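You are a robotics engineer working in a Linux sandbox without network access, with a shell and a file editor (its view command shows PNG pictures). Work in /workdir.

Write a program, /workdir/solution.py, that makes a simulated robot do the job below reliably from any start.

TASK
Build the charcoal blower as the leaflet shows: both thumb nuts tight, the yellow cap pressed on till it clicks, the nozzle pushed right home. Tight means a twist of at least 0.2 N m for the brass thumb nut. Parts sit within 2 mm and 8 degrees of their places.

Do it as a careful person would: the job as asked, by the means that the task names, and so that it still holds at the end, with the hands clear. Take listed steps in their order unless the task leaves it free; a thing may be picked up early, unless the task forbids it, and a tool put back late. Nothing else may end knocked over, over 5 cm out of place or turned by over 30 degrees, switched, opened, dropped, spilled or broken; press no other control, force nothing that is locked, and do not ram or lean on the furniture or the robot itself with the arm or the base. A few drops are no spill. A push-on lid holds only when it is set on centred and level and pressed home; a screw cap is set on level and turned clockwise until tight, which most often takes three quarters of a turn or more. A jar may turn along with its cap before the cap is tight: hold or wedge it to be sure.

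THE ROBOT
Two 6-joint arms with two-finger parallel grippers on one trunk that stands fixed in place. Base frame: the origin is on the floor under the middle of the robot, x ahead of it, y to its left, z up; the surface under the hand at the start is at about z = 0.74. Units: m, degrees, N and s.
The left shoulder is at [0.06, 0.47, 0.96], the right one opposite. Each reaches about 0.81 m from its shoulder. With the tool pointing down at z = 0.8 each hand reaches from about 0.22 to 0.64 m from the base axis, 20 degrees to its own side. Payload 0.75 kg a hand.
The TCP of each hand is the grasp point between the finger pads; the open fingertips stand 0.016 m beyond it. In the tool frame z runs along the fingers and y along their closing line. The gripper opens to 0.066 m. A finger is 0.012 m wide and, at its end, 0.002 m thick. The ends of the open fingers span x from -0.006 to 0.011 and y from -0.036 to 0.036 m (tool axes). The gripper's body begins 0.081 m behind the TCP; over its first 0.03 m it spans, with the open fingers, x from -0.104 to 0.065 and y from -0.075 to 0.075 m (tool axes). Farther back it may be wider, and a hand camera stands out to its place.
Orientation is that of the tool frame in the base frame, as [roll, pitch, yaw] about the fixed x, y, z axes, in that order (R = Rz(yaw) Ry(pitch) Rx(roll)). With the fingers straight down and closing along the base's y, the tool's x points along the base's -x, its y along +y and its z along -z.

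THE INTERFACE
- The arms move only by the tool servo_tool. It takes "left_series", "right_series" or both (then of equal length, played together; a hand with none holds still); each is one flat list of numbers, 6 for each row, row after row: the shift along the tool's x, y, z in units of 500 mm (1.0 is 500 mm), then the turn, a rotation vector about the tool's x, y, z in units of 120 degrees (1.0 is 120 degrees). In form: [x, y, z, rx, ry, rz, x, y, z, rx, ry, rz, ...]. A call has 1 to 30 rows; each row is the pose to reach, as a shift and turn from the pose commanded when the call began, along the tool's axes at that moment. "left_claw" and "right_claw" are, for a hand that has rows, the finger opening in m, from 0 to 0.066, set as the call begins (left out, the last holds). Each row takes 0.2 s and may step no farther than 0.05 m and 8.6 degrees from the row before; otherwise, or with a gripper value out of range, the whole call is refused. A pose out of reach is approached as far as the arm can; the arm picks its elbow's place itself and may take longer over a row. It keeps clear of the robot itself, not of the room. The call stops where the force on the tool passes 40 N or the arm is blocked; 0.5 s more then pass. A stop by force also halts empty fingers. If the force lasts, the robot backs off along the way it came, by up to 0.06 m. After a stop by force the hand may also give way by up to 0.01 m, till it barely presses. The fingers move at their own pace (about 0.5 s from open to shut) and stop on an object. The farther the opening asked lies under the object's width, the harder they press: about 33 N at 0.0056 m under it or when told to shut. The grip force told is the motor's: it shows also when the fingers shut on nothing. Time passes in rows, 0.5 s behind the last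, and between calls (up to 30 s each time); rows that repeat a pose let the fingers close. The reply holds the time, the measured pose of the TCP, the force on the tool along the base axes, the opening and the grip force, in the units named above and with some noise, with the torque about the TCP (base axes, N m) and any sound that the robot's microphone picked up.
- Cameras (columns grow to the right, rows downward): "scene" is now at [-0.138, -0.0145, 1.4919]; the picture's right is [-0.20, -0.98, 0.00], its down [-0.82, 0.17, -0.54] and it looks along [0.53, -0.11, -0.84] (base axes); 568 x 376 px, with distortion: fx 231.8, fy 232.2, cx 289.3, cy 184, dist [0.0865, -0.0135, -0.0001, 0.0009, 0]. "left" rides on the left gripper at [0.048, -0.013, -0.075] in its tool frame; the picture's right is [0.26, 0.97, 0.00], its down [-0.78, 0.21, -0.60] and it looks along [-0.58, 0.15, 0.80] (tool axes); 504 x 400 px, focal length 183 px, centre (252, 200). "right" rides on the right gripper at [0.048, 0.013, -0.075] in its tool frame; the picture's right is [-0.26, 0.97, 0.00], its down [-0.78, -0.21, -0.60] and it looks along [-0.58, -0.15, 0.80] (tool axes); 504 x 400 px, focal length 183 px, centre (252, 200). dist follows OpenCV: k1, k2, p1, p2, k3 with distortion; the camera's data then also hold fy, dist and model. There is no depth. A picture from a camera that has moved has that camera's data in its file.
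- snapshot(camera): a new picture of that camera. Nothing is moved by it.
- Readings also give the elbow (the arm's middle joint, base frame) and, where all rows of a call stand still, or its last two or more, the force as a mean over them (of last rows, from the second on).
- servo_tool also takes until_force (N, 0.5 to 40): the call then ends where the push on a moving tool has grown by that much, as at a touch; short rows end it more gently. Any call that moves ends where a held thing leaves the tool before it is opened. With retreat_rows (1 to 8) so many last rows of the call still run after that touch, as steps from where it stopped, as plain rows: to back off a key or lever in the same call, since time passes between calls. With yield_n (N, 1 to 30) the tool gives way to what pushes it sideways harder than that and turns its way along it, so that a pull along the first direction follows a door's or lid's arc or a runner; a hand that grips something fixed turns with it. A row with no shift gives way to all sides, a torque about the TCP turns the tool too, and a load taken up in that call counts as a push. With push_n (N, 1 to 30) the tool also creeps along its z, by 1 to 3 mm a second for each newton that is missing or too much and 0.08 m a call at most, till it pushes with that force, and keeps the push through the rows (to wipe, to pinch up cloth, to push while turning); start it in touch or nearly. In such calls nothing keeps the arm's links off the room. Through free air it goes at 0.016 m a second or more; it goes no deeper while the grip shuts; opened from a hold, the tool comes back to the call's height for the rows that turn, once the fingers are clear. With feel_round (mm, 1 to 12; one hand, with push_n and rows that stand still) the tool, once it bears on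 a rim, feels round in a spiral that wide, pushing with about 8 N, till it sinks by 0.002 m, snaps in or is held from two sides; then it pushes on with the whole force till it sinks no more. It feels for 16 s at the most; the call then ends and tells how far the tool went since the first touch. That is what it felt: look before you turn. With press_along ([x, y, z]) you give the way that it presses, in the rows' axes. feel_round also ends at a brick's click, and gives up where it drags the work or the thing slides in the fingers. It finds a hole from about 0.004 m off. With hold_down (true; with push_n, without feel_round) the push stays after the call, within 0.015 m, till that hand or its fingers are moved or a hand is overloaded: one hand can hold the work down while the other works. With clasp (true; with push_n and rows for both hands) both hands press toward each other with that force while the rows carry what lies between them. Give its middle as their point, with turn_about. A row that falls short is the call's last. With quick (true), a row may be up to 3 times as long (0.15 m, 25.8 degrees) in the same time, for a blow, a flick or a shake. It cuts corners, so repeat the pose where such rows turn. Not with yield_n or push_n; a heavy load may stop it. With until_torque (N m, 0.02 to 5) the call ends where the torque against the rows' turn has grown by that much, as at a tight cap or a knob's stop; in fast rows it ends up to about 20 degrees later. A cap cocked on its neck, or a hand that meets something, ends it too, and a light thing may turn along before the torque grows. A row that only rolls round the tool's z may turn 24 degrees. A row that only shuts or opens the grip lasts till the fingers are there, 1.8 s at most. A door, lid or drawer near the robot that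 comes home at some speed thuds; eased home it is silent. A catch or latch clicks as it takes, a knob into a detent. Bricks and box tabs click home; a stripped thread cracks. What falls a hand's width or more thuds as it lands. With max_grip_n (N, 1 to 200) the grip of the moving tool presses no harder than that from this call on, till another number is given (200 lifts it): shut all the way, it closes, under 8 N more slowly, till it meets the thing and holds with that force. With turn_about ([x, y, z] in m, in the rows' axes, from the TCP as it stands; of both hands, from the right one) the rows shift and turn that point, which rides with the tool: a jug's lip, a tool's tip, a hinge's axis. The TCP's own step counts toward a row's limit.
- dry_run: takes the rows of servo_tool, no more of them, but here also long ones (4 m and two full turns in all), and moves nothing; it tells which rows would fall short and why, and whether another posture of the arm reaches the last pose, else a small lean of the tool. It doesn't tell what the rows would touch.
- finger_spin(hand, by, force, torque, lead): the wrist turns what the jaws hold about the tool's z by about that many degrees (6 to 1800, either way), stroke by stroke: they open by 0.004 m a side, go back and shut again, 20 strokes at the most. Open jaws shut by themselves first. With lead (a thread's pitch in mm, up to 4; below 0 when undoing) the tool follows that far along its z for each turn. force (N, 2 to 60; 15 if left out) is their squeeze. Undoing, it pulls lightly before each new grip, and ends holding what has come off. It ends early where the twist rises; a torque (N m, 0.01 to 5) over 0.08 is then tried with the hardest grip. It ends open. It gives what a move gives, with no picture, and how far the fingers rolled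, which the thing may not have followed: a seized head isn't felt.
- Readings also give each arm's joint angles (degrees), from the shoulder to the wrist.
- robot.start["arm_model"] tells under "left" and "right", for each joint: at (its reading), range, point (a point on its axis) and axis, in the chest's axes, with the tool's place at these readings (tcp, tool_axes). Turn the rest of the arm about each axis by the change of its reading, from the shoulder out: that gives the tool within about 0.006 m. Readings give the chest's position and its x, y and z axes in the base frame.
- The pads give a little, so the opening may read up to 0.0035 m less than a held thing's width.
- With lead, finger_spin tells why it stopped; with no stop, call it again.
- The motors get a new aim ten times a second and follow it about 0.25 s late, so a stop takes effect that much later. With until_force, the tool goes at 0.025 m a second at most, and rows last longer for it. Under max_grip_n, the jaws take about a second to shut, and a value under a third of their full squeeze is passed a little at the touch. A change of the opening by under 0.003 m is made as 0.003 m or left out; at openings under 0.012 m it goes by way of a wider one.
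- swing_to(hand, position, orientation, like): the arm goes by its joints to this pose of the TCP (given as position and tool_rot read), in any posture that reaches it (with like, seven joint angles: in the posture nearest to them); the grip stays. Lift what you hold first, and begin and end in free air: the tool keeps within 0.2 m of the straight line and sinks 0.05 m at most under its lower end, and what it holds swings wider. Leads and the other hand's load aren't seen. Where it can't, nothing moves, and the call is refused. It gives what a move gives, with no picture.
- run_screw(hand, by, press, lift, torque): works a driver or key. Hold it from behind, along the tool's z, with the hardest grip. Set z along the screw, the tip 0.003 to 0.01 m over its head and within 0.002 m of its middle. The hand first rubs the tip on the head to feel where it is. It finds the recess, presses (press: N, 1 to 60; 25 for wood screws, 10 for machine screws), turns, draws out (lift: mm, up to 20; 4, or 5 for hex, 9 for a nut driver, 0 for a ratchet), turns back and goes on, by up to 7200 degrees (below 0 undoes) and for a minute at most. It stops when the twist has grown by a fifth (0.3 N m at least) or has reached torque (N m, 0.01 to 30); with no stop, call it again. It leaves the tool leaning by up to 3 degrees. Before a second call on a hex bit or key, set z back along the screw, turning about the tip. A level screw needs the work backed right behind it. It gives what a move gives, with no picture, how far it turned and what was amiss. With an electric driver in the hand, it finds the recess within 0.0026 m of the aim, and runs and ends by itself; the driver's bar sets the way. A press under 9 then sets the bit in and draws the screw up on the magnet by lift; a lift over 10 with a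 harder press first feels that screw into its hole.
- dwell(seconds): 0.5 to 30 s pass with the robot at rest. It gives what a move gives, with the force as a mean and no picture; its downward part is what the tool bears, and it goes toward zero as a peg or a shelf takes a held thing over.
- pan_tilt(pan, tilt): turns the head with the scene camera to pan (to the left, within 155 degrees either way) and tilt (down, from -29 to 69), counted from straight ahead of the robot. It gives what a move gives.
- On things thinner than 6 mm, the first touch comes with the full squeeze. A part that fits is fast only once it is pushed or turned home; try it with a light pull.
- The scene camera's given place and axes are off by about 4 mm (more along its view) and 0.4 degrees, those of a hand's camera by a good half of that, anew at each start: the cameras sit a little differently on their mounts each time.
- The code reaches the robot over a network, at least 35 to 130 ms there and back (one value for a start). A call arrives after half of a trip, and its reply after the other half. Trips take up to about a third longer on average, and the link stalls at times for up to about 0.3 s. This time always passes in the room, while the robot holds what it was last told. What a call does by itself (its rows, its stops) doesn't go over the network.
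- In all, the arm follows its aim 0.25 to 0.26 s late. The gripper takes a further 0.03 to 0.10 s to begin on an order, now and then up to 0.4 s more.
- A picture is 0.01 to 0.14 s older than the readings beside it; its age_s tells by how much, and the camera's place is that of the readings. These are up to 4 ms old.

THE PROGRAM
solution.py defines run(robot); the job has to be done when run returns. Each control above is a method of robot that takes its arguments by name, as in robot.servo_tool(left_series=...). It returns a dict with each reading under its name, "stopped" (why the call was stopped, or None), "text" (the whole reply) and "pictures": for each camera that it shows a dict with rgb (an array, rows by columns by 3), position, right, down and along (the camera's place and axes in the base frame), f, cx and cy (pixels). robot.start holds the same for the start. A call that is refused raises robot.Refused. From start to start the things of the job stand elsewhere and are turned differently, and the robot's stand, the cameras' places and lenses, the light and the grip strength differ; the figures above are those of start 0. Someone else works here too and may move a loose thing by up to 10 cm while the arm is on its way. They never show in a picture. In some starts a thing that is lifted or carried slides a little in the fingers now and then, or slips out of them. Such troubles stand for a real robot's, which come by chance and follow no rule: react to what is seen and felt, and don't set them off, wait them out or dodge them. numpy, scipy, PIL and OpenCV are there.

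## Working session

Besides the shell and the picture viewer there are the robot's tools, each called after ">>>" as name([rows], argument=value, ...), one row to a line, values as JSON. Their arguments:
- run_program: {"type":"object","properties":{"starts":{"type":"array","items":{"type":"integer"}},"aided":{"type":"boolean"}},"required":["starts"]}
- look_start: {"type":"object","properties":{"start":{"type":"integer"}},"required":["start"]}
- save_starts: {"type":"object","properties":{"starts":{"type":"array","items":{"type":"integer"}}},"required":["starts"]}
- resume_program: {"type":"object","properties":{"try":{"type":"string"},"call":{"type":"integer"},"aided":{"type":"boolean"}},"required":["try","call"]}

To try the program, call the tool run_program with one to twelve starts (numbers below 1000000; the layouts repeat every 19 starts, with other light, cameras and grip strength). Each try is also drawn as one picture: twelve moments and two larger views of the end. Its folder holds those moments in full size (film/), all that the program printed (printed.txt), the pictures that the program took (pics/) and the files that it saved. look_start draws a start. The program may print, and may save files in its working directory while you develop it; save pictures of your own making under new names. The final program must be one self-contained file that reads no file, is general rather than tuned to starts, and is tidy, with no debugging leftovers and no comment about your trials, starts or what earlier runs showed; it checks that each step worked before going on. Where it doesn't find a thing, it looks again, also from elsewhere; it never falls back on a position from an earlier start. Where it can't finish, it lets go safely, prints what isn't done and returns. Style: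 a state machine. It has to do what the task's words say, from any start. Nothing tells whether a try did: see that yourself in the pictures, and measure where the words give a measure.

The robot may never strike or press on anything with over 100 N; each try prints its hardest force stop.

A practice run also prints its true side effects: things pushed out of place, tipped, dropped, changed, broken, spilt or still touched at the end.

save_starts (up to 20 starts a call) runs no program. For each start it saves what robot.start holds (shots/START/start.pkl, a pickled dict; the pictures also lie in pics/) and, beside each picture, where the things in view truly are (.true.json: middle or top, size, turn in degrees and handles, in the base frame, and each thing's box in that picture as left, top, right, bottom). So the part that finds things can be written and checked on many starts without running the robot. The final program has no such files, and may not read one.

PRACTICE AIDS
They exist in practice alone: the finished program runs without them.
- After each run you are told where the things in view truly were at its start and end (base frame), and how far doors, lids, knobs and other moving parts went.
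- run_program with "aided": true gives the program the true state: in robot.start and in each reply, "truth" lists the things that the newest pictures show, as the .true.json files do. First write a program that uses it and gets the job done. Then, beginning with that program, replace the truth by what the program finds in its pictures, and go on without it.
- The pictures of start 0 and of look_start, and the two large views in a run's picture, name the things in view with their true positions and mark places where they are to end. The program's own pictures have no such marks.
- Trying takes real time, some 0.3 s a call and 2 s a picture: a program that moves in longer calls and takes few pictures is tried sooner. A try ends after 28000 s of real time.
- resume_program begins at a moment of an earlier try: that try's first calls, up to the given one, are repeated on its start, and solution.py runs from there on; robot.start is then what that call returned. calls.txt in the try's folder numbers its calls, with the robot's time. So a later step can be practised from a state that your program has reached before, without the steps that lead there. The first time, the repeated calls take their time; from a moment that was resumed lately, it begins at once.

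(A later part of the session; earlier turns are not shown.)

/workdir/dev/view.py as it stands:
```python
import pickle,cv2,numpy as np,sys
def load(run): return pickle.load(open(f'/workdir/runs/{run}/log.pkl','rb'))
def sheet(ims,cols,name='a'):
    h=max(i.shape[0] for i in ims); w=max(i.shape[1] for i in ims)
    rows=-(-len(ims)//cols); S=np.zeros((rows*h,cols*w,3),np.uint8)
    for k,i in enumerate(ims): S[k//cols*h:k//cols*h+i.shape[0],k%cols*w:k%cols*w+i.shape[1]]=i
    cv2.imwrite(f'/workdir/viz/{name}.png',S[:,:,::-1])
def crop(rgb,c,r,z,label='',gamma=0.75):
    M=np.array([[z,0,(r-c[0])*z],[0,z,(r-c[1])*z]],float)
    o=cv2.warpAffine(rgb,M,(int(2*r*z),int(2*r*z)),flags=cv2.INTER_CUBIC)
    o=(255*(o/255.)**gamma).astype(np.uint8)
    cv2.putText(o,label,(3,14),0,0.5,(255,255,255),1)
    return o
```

View /workdir/viz/a.png

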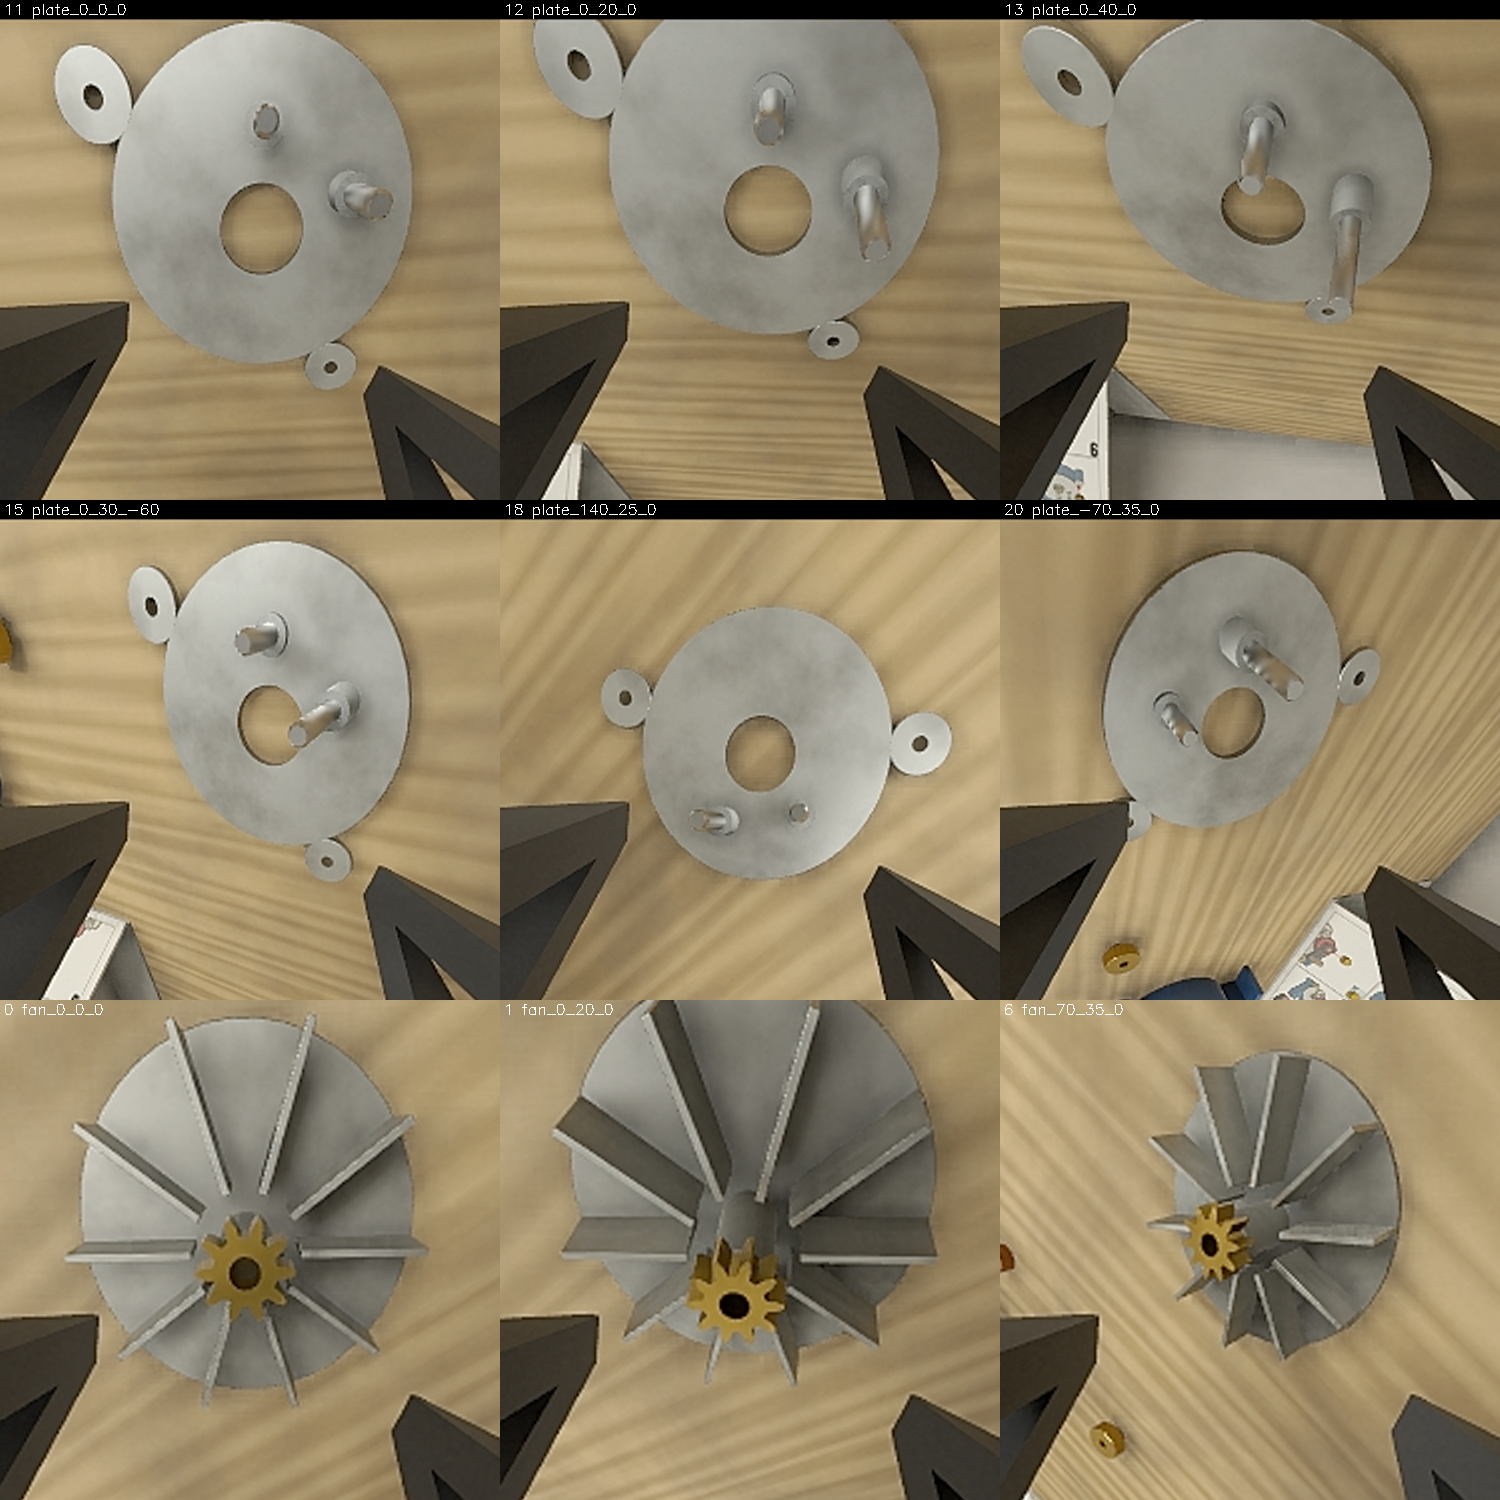

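View /workdir/viz/b.png

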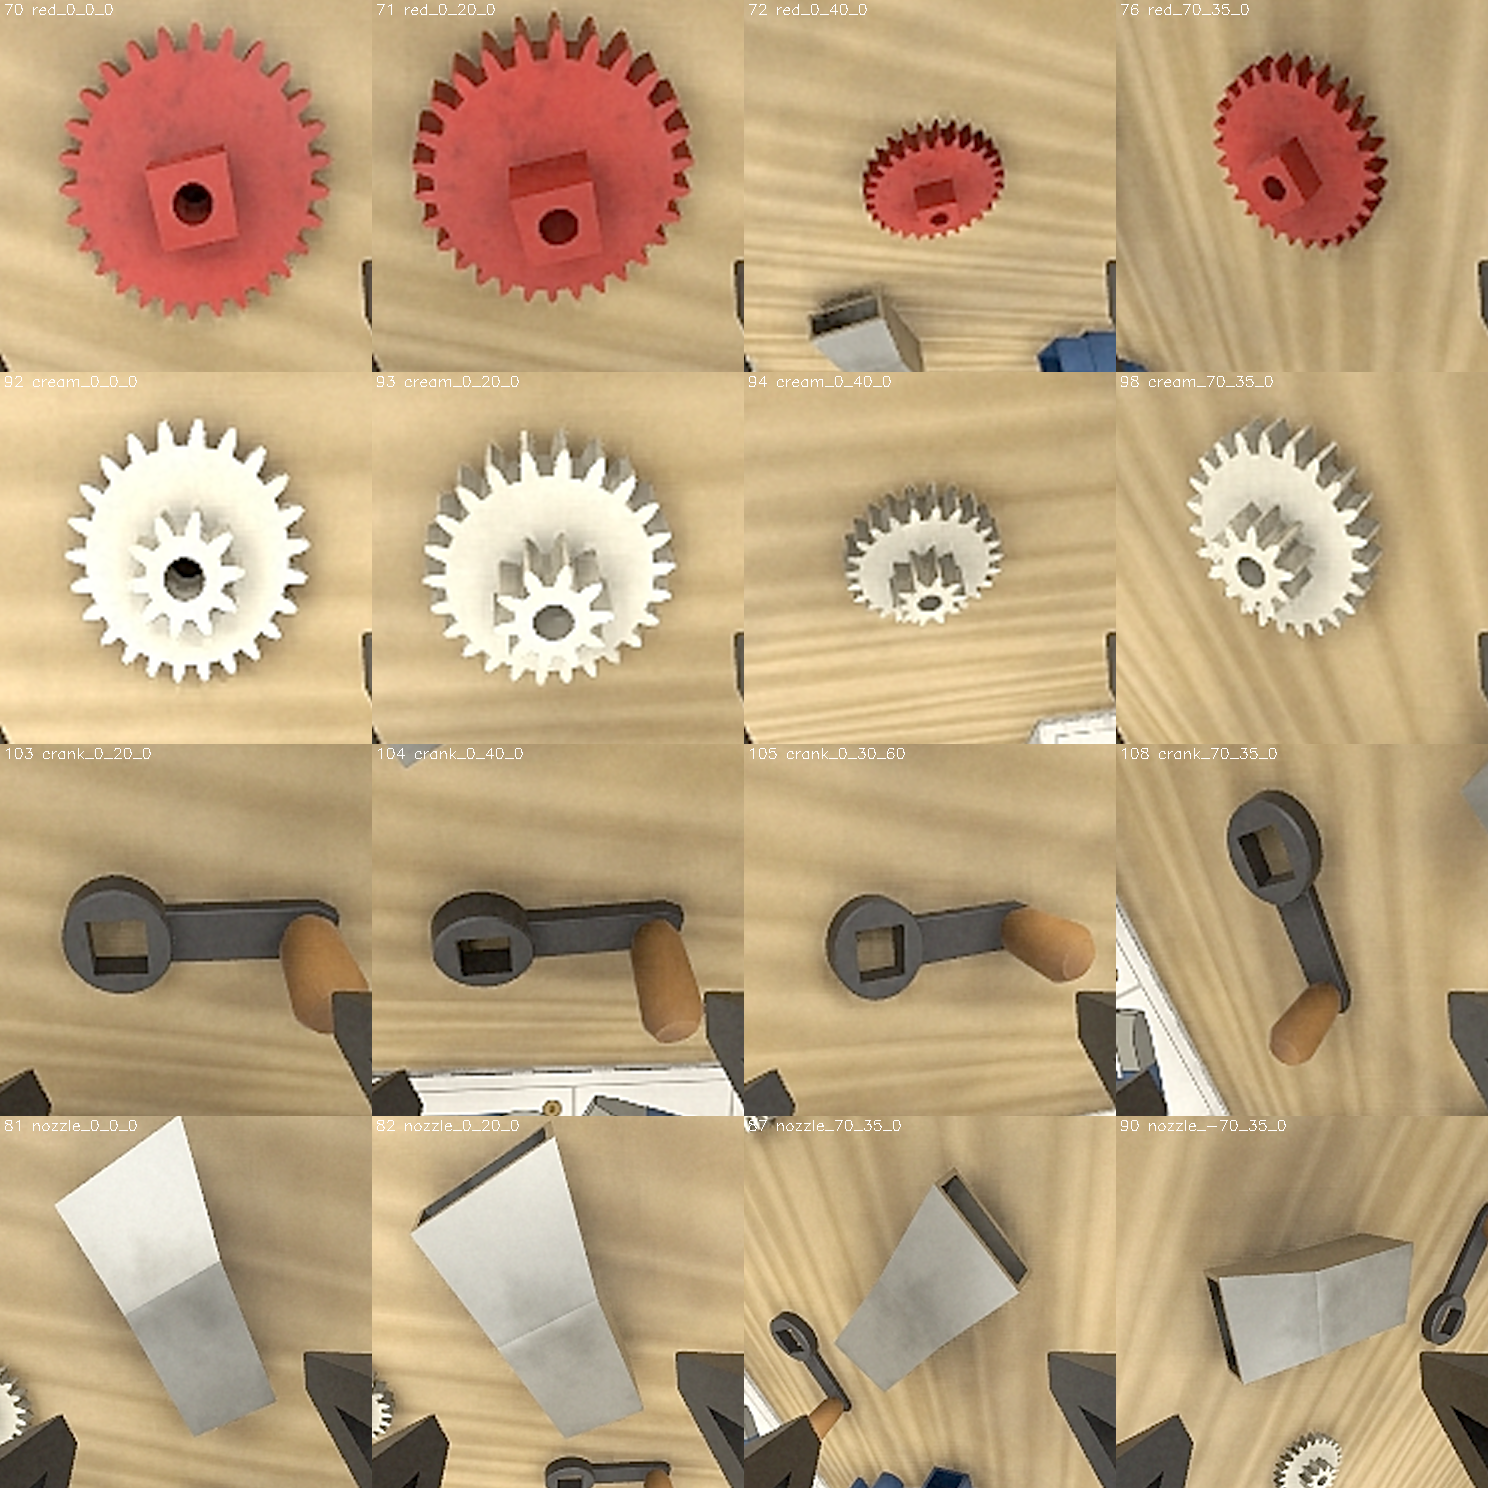

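View /workdir/viz/c.png

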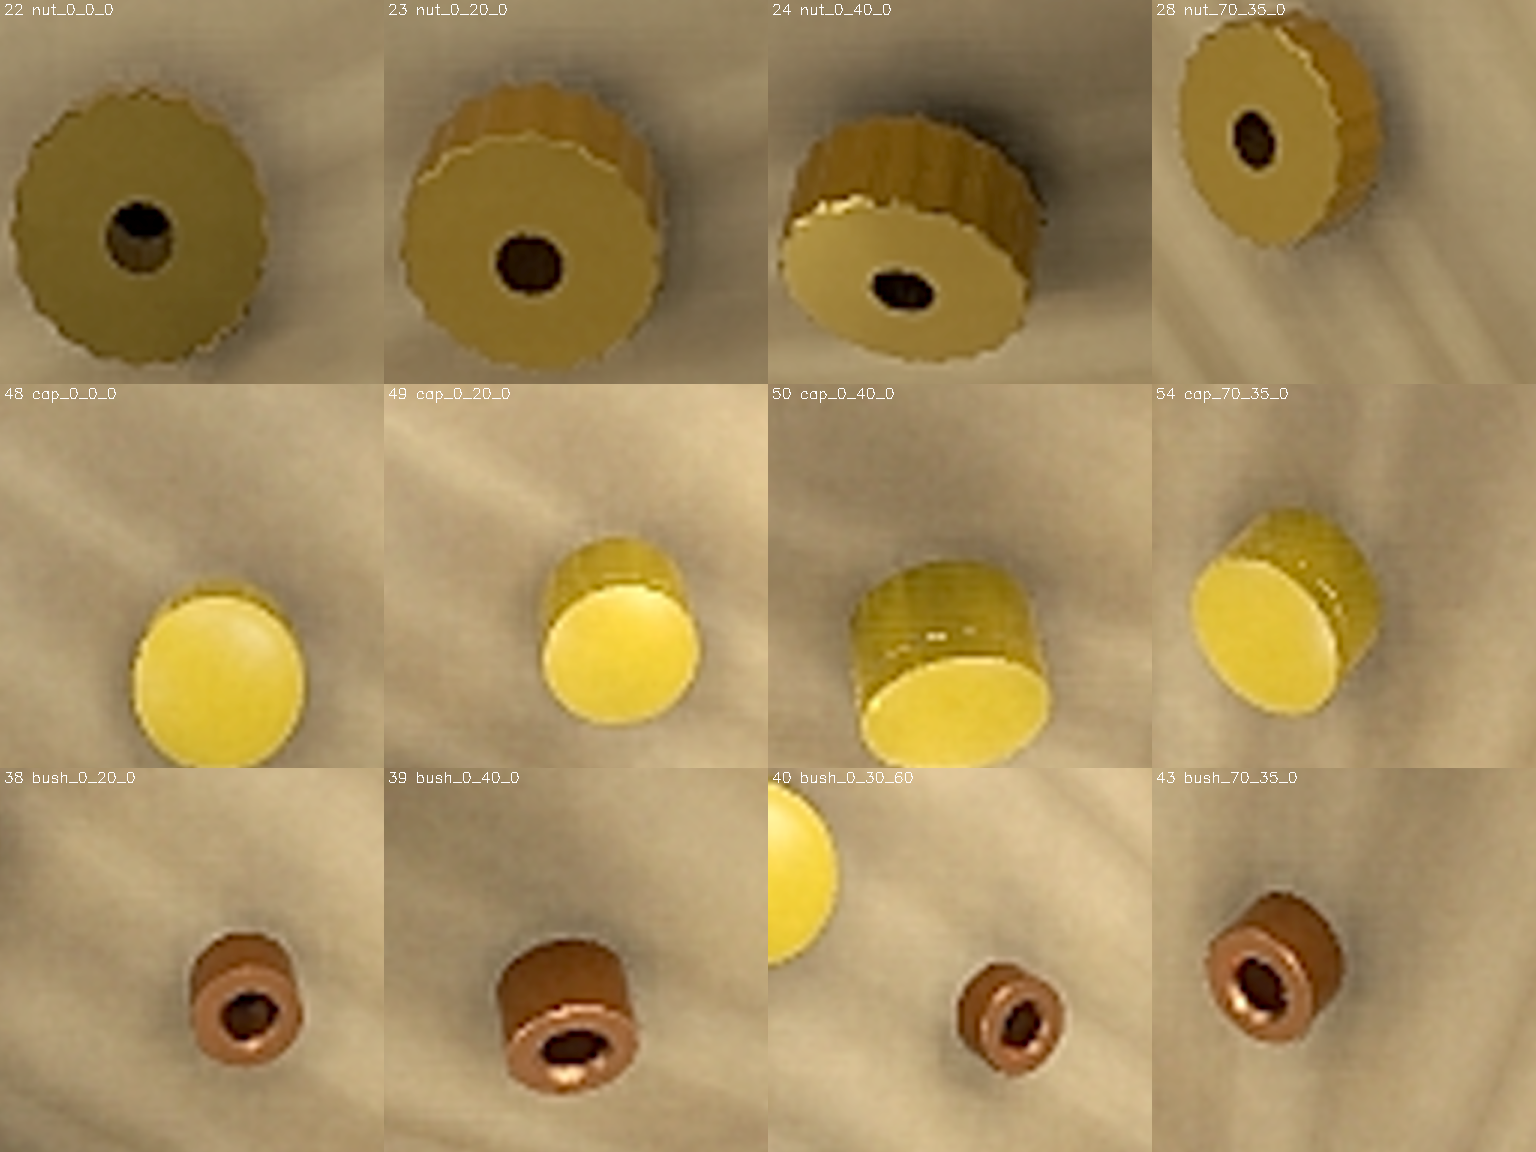

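```bash
cd /workdir; python3 - <<'EOF'
import sys; sys.path.insert(0,'dev')
from view import *
L=load('006_start4')
l=[l for l in L if l['tag']=='leaf']
ims=[crop(cv2.rotate(l[k]['pic']['rgb'],cv2.ROTATE_180),(252,270),130,3,str(k),1.3) for k in [0,5,4,3]]
sheet(ims,2)
EOF
```

```text
(no output)
```

View /workdir/viz/a.png

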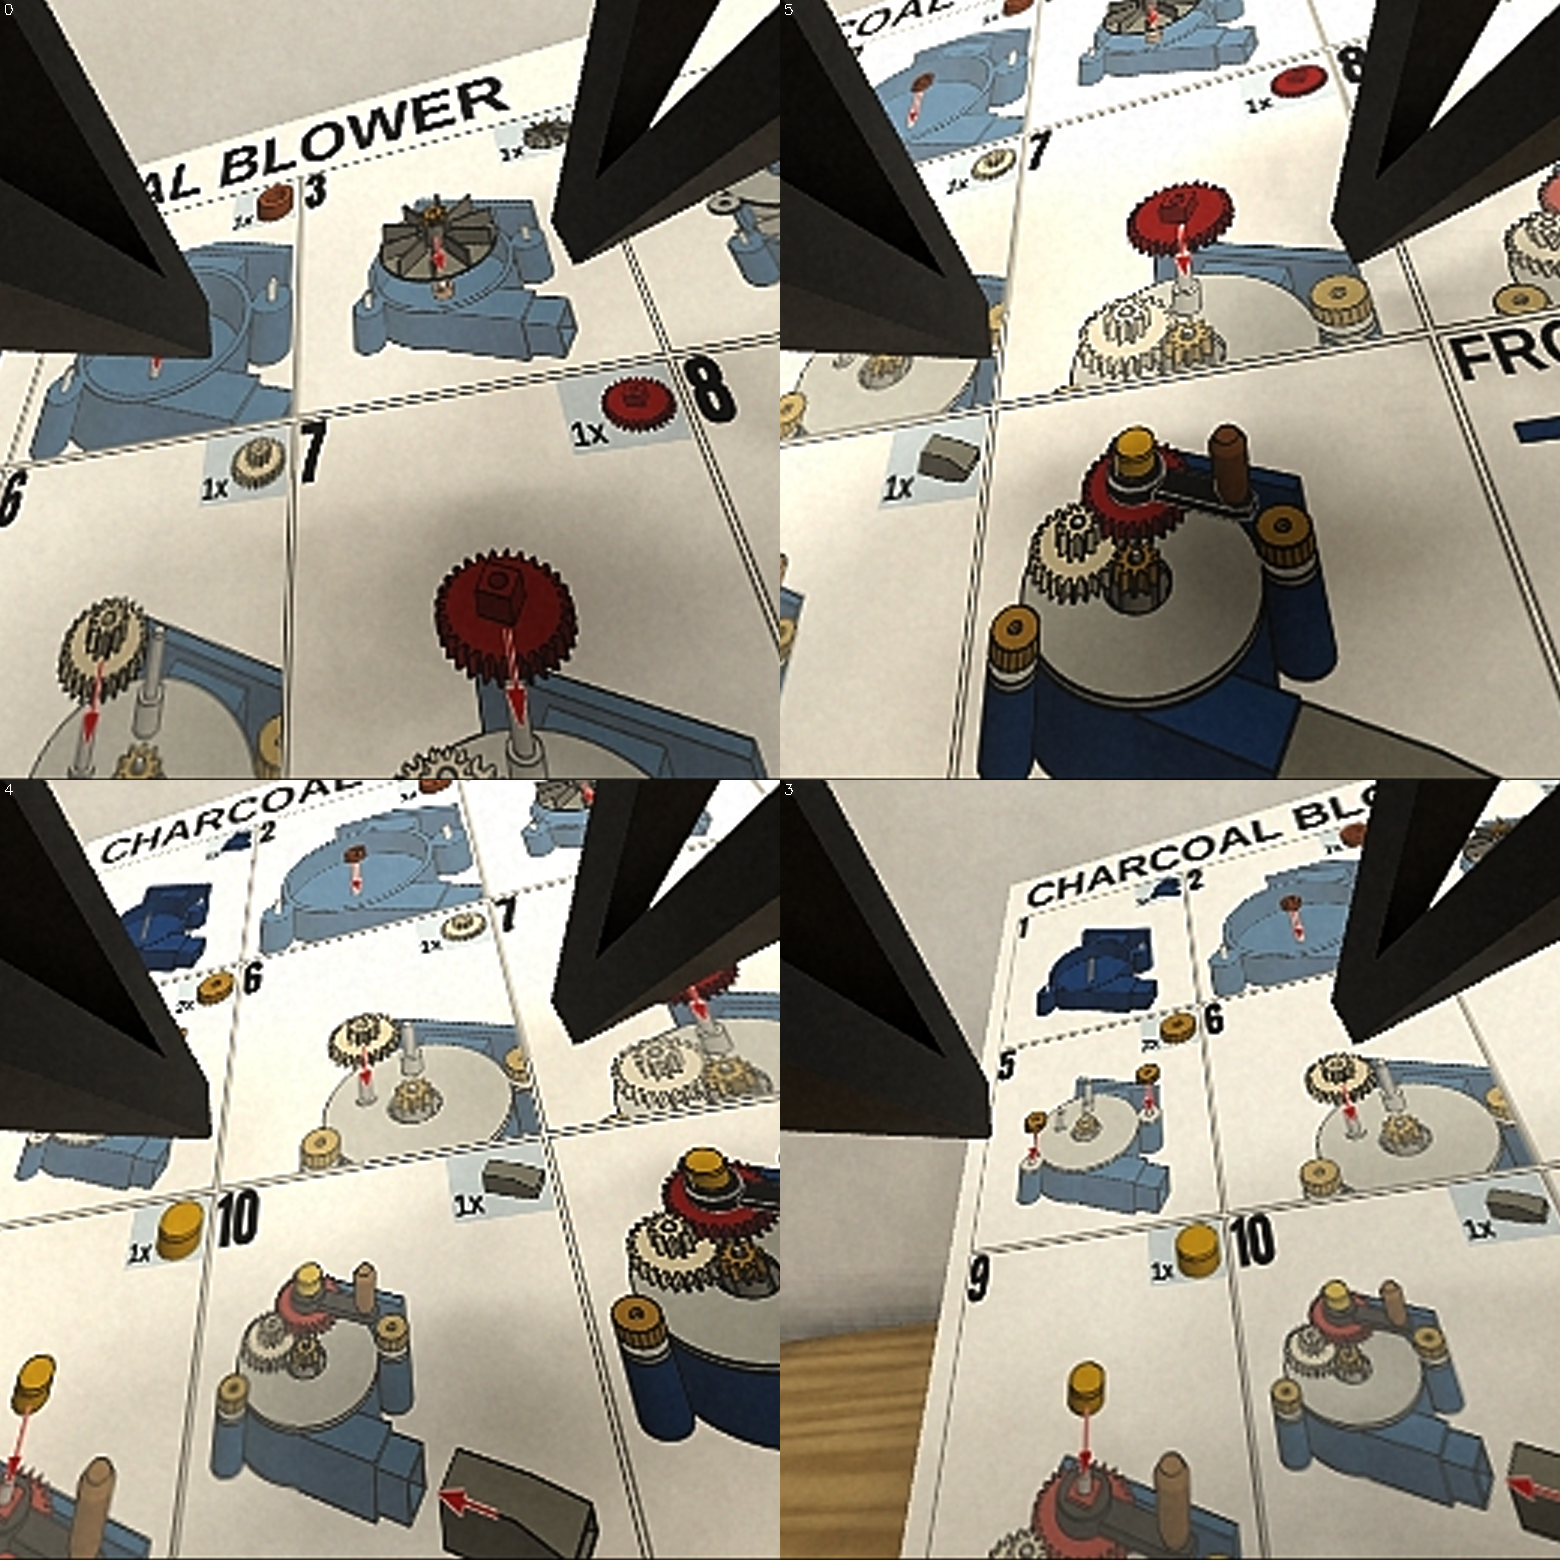

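```bash
cd /workdir; cat > dev/ba.py <<'EOF'
import sys; sys.path.insert(0,'/workdir/dev')
from view import *
from scipy.optimize import least_squares
from scipy.spatial.transform import Rotation as Rot
def camT(p):
    R=np.array([p['right'],p['down'],p['along']]).T; u,_,v=np.linalg.svd(R); return u@v,np.array(p['position'])
def ba(L,obs,init,fixz={},rel=None):
    ids=list(obs); names=sorted({n for o in obs.values() for n in o})
    def unpack(x):
        cams={}
        for k,i in enumerate(ids):
            R,t=camT(L[i]['pic']); cams[i]=(Rot.from_rotvec(x[6*k:6*k+3]).as_matrix()@R,t+x[6*k+3:6*k+6])
        return cams,dict(zip(names,x[6*len(ids):].reshape(-1,3)))
    def res(x):
        cams,P=unpack(x); r=[]
        for i in ids:
            R,t=cams[i]
            for n,uv in obs[i].items():
                c=R.T@(P[n]-t); r+=[(183.4*c[0]/c[2]+251.5-uv[0])/0.7,(183.4*c[1]/c[2]+199.5-uv[1])/0.7]
        d=x[:6*len(ids)].reshape(-1,6); r+=list((d/[0.06,0.06,0.06,0.01,0.01,0.01]).ravel())
        for n,z in fixz.items(): r.append((P[n][2]-z)/0.0003)
        if rel: r+=list(np.array(rel(P))/0.0003)
        return np.array(r)
    x=np.concatenate([np.zeros(6*len(ids))]+[init]*len(names))
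    x=least_squares(res,x).x; s=least_squares(res,x,loss='soft_l1')
    cams,P=unpack(s.x); print('rms',np.sqrt(np.mean(s.fun**2)))
    for k,i in enumerate(ids): print(i,np.degrees(s.x[6*k:6*k+3]).round(1),(s.x[6*k+3:6*k+6]*1000).round(1))
    return cams,P
if __name__=='__main__':
    L=load('006_start4')
    raw={34:((532,0),dict(pt=(789,306),pb=(848,272),At=(983,289),Ab=(995,275),Bt=(674,249),Bb=(694,243),fR=(688,314),fL=(793,437),orim=(908,124),oi=(706,78))),
    35:((1064,0),dict(pt=(1306,271),pb=(1330,286),Bb=(1288,65),At=(1407,438),Ab=(1406,425),fR=(1163,52),oi=(1478,53),oo=(1570,90))),
    36:((0,532),dict(pt=(291,802),pb=(233,736),At=(84,727),Ab=(68,700),Bt=(343,872),Bb=(329,856),fR=(396,813),so=(199,953),si=(238,936))),
    37:((532,532),dict(pt=(790,772),pb=(760,777),Bt=(927,709),Bb=(908,714),At=(680,900),oi=(912,845),oo=(897,905),si=(940,855),so=(930,902),fR=(912,582))),
    113:((1064,532),dict(pt=(1429,873),pb=(1403,790),Bt=(1232,893),Bb=(1233,866),fR=(1240,941),fL=(1411,972),oi=(1193,663),si=(1077,594),orim=(1474,625))),
    114:((0,1064),dict(pt=(345,1403),pb=(320,1298),Bt=(171,1424),Bb=(170,1392),oi=(132,1250),si=(7,1195),orim=(400,1220),fR=(170,1438),fL=(321,1444))),
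    115:((532,1064),dict(pt=(773,1419),pb=(818,1355),Bt=(679,1259),Bb=(702,1246),At=(876,1503),Ab=(883,1483),oi=(851,1196),oo=(965,1213),fR=(626,1250),fL=(690,1413))),
    116:((1064,1064),dict(pt=(1229,1351),pb=(1287,1348),Bt=(1361,1172),Bb=(1371,1194),fL=(1099,1181),si=(1537,1344),oi=(1461,1352),orim=(1339,1463)))}
    obs={i:{n:(112+(x-o[0])/1.9,-20+(y-o[1])/1.9) for n,(x,y) in d.items()} for i,(o,d) in raw.items()}
    rel=lambda P:[*(P['pt']-P['pb'])[:2],*(P['At']-P['Ab'])[:2],*(P['Bt']-P['Bb'])[:2],(P['At']-P['Bt'])[2],(P['Ab']-P['Bb'])[2],(P['fR']-P['fL'])[0],(P['fR']-P['fL'])[2],P['fR'][0]-0.666,P['so'][1]+0.13,P['pt'][2]-0.8]
    cams,P=ba(L,obs,np.array([0.587,-0.045,0.77]),rel=rel)
    print(P['pt'])
    for n,p in P.items(): print(n,((p-[P['pt'][0],P['pt'][1],0.74])*1000).round(1))
    pickle.dump((cams,P),open('dev/case_ba.pkl','wb'))
EOF
python3 dev/ba.py
```

```text
rms 2.259528174071435
34 [-0.2  0.2 -0.3] [ 4.3  0.8 -0.6]
35 [-0.2  0.3 -0.3] [ 1.8  2.3 -2.5]
36 [-0.8  0.7  0. ] [ 1.1 -0.6 -1.7]
37 [-0.2  0.6 -0.5] [-0.3 -0.3 -2.4]
113 [-1.7  0.  -1.9] [0.6 3.5 2.3]
114 [-0.8  0.5 -0.7] [-1.2  2.9  2.8]
115 [-1.3 -0.5 -0.7] [-3.   4.2  1.5]
116 [-1.  -0.2 -1. ] [-2.6  1.1  0.9]
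[ 0.58097518 -0.02094483  0.79999985]
Ab [-59.3  42.3  40.5]
At [-59.1  42.   55.7]
Bb [ 36.8 -62.7  40.6]
Bt [ 36.8 -62.8  55.6]
fL [85.  52.  39.2]
fR [ 85.  -52.2  39.3]
oi [-24.  -84.8  38.8]
oo [-57.4 -84.7  38.5]
orim [-56.9 -22.2  40.1]
pb [0.1 0.1 5.7]
pt [ 0.  0. 60.]
si [ -26.6 -110.6   35.4]
so [ -54.9 -109.1   37.4]
```

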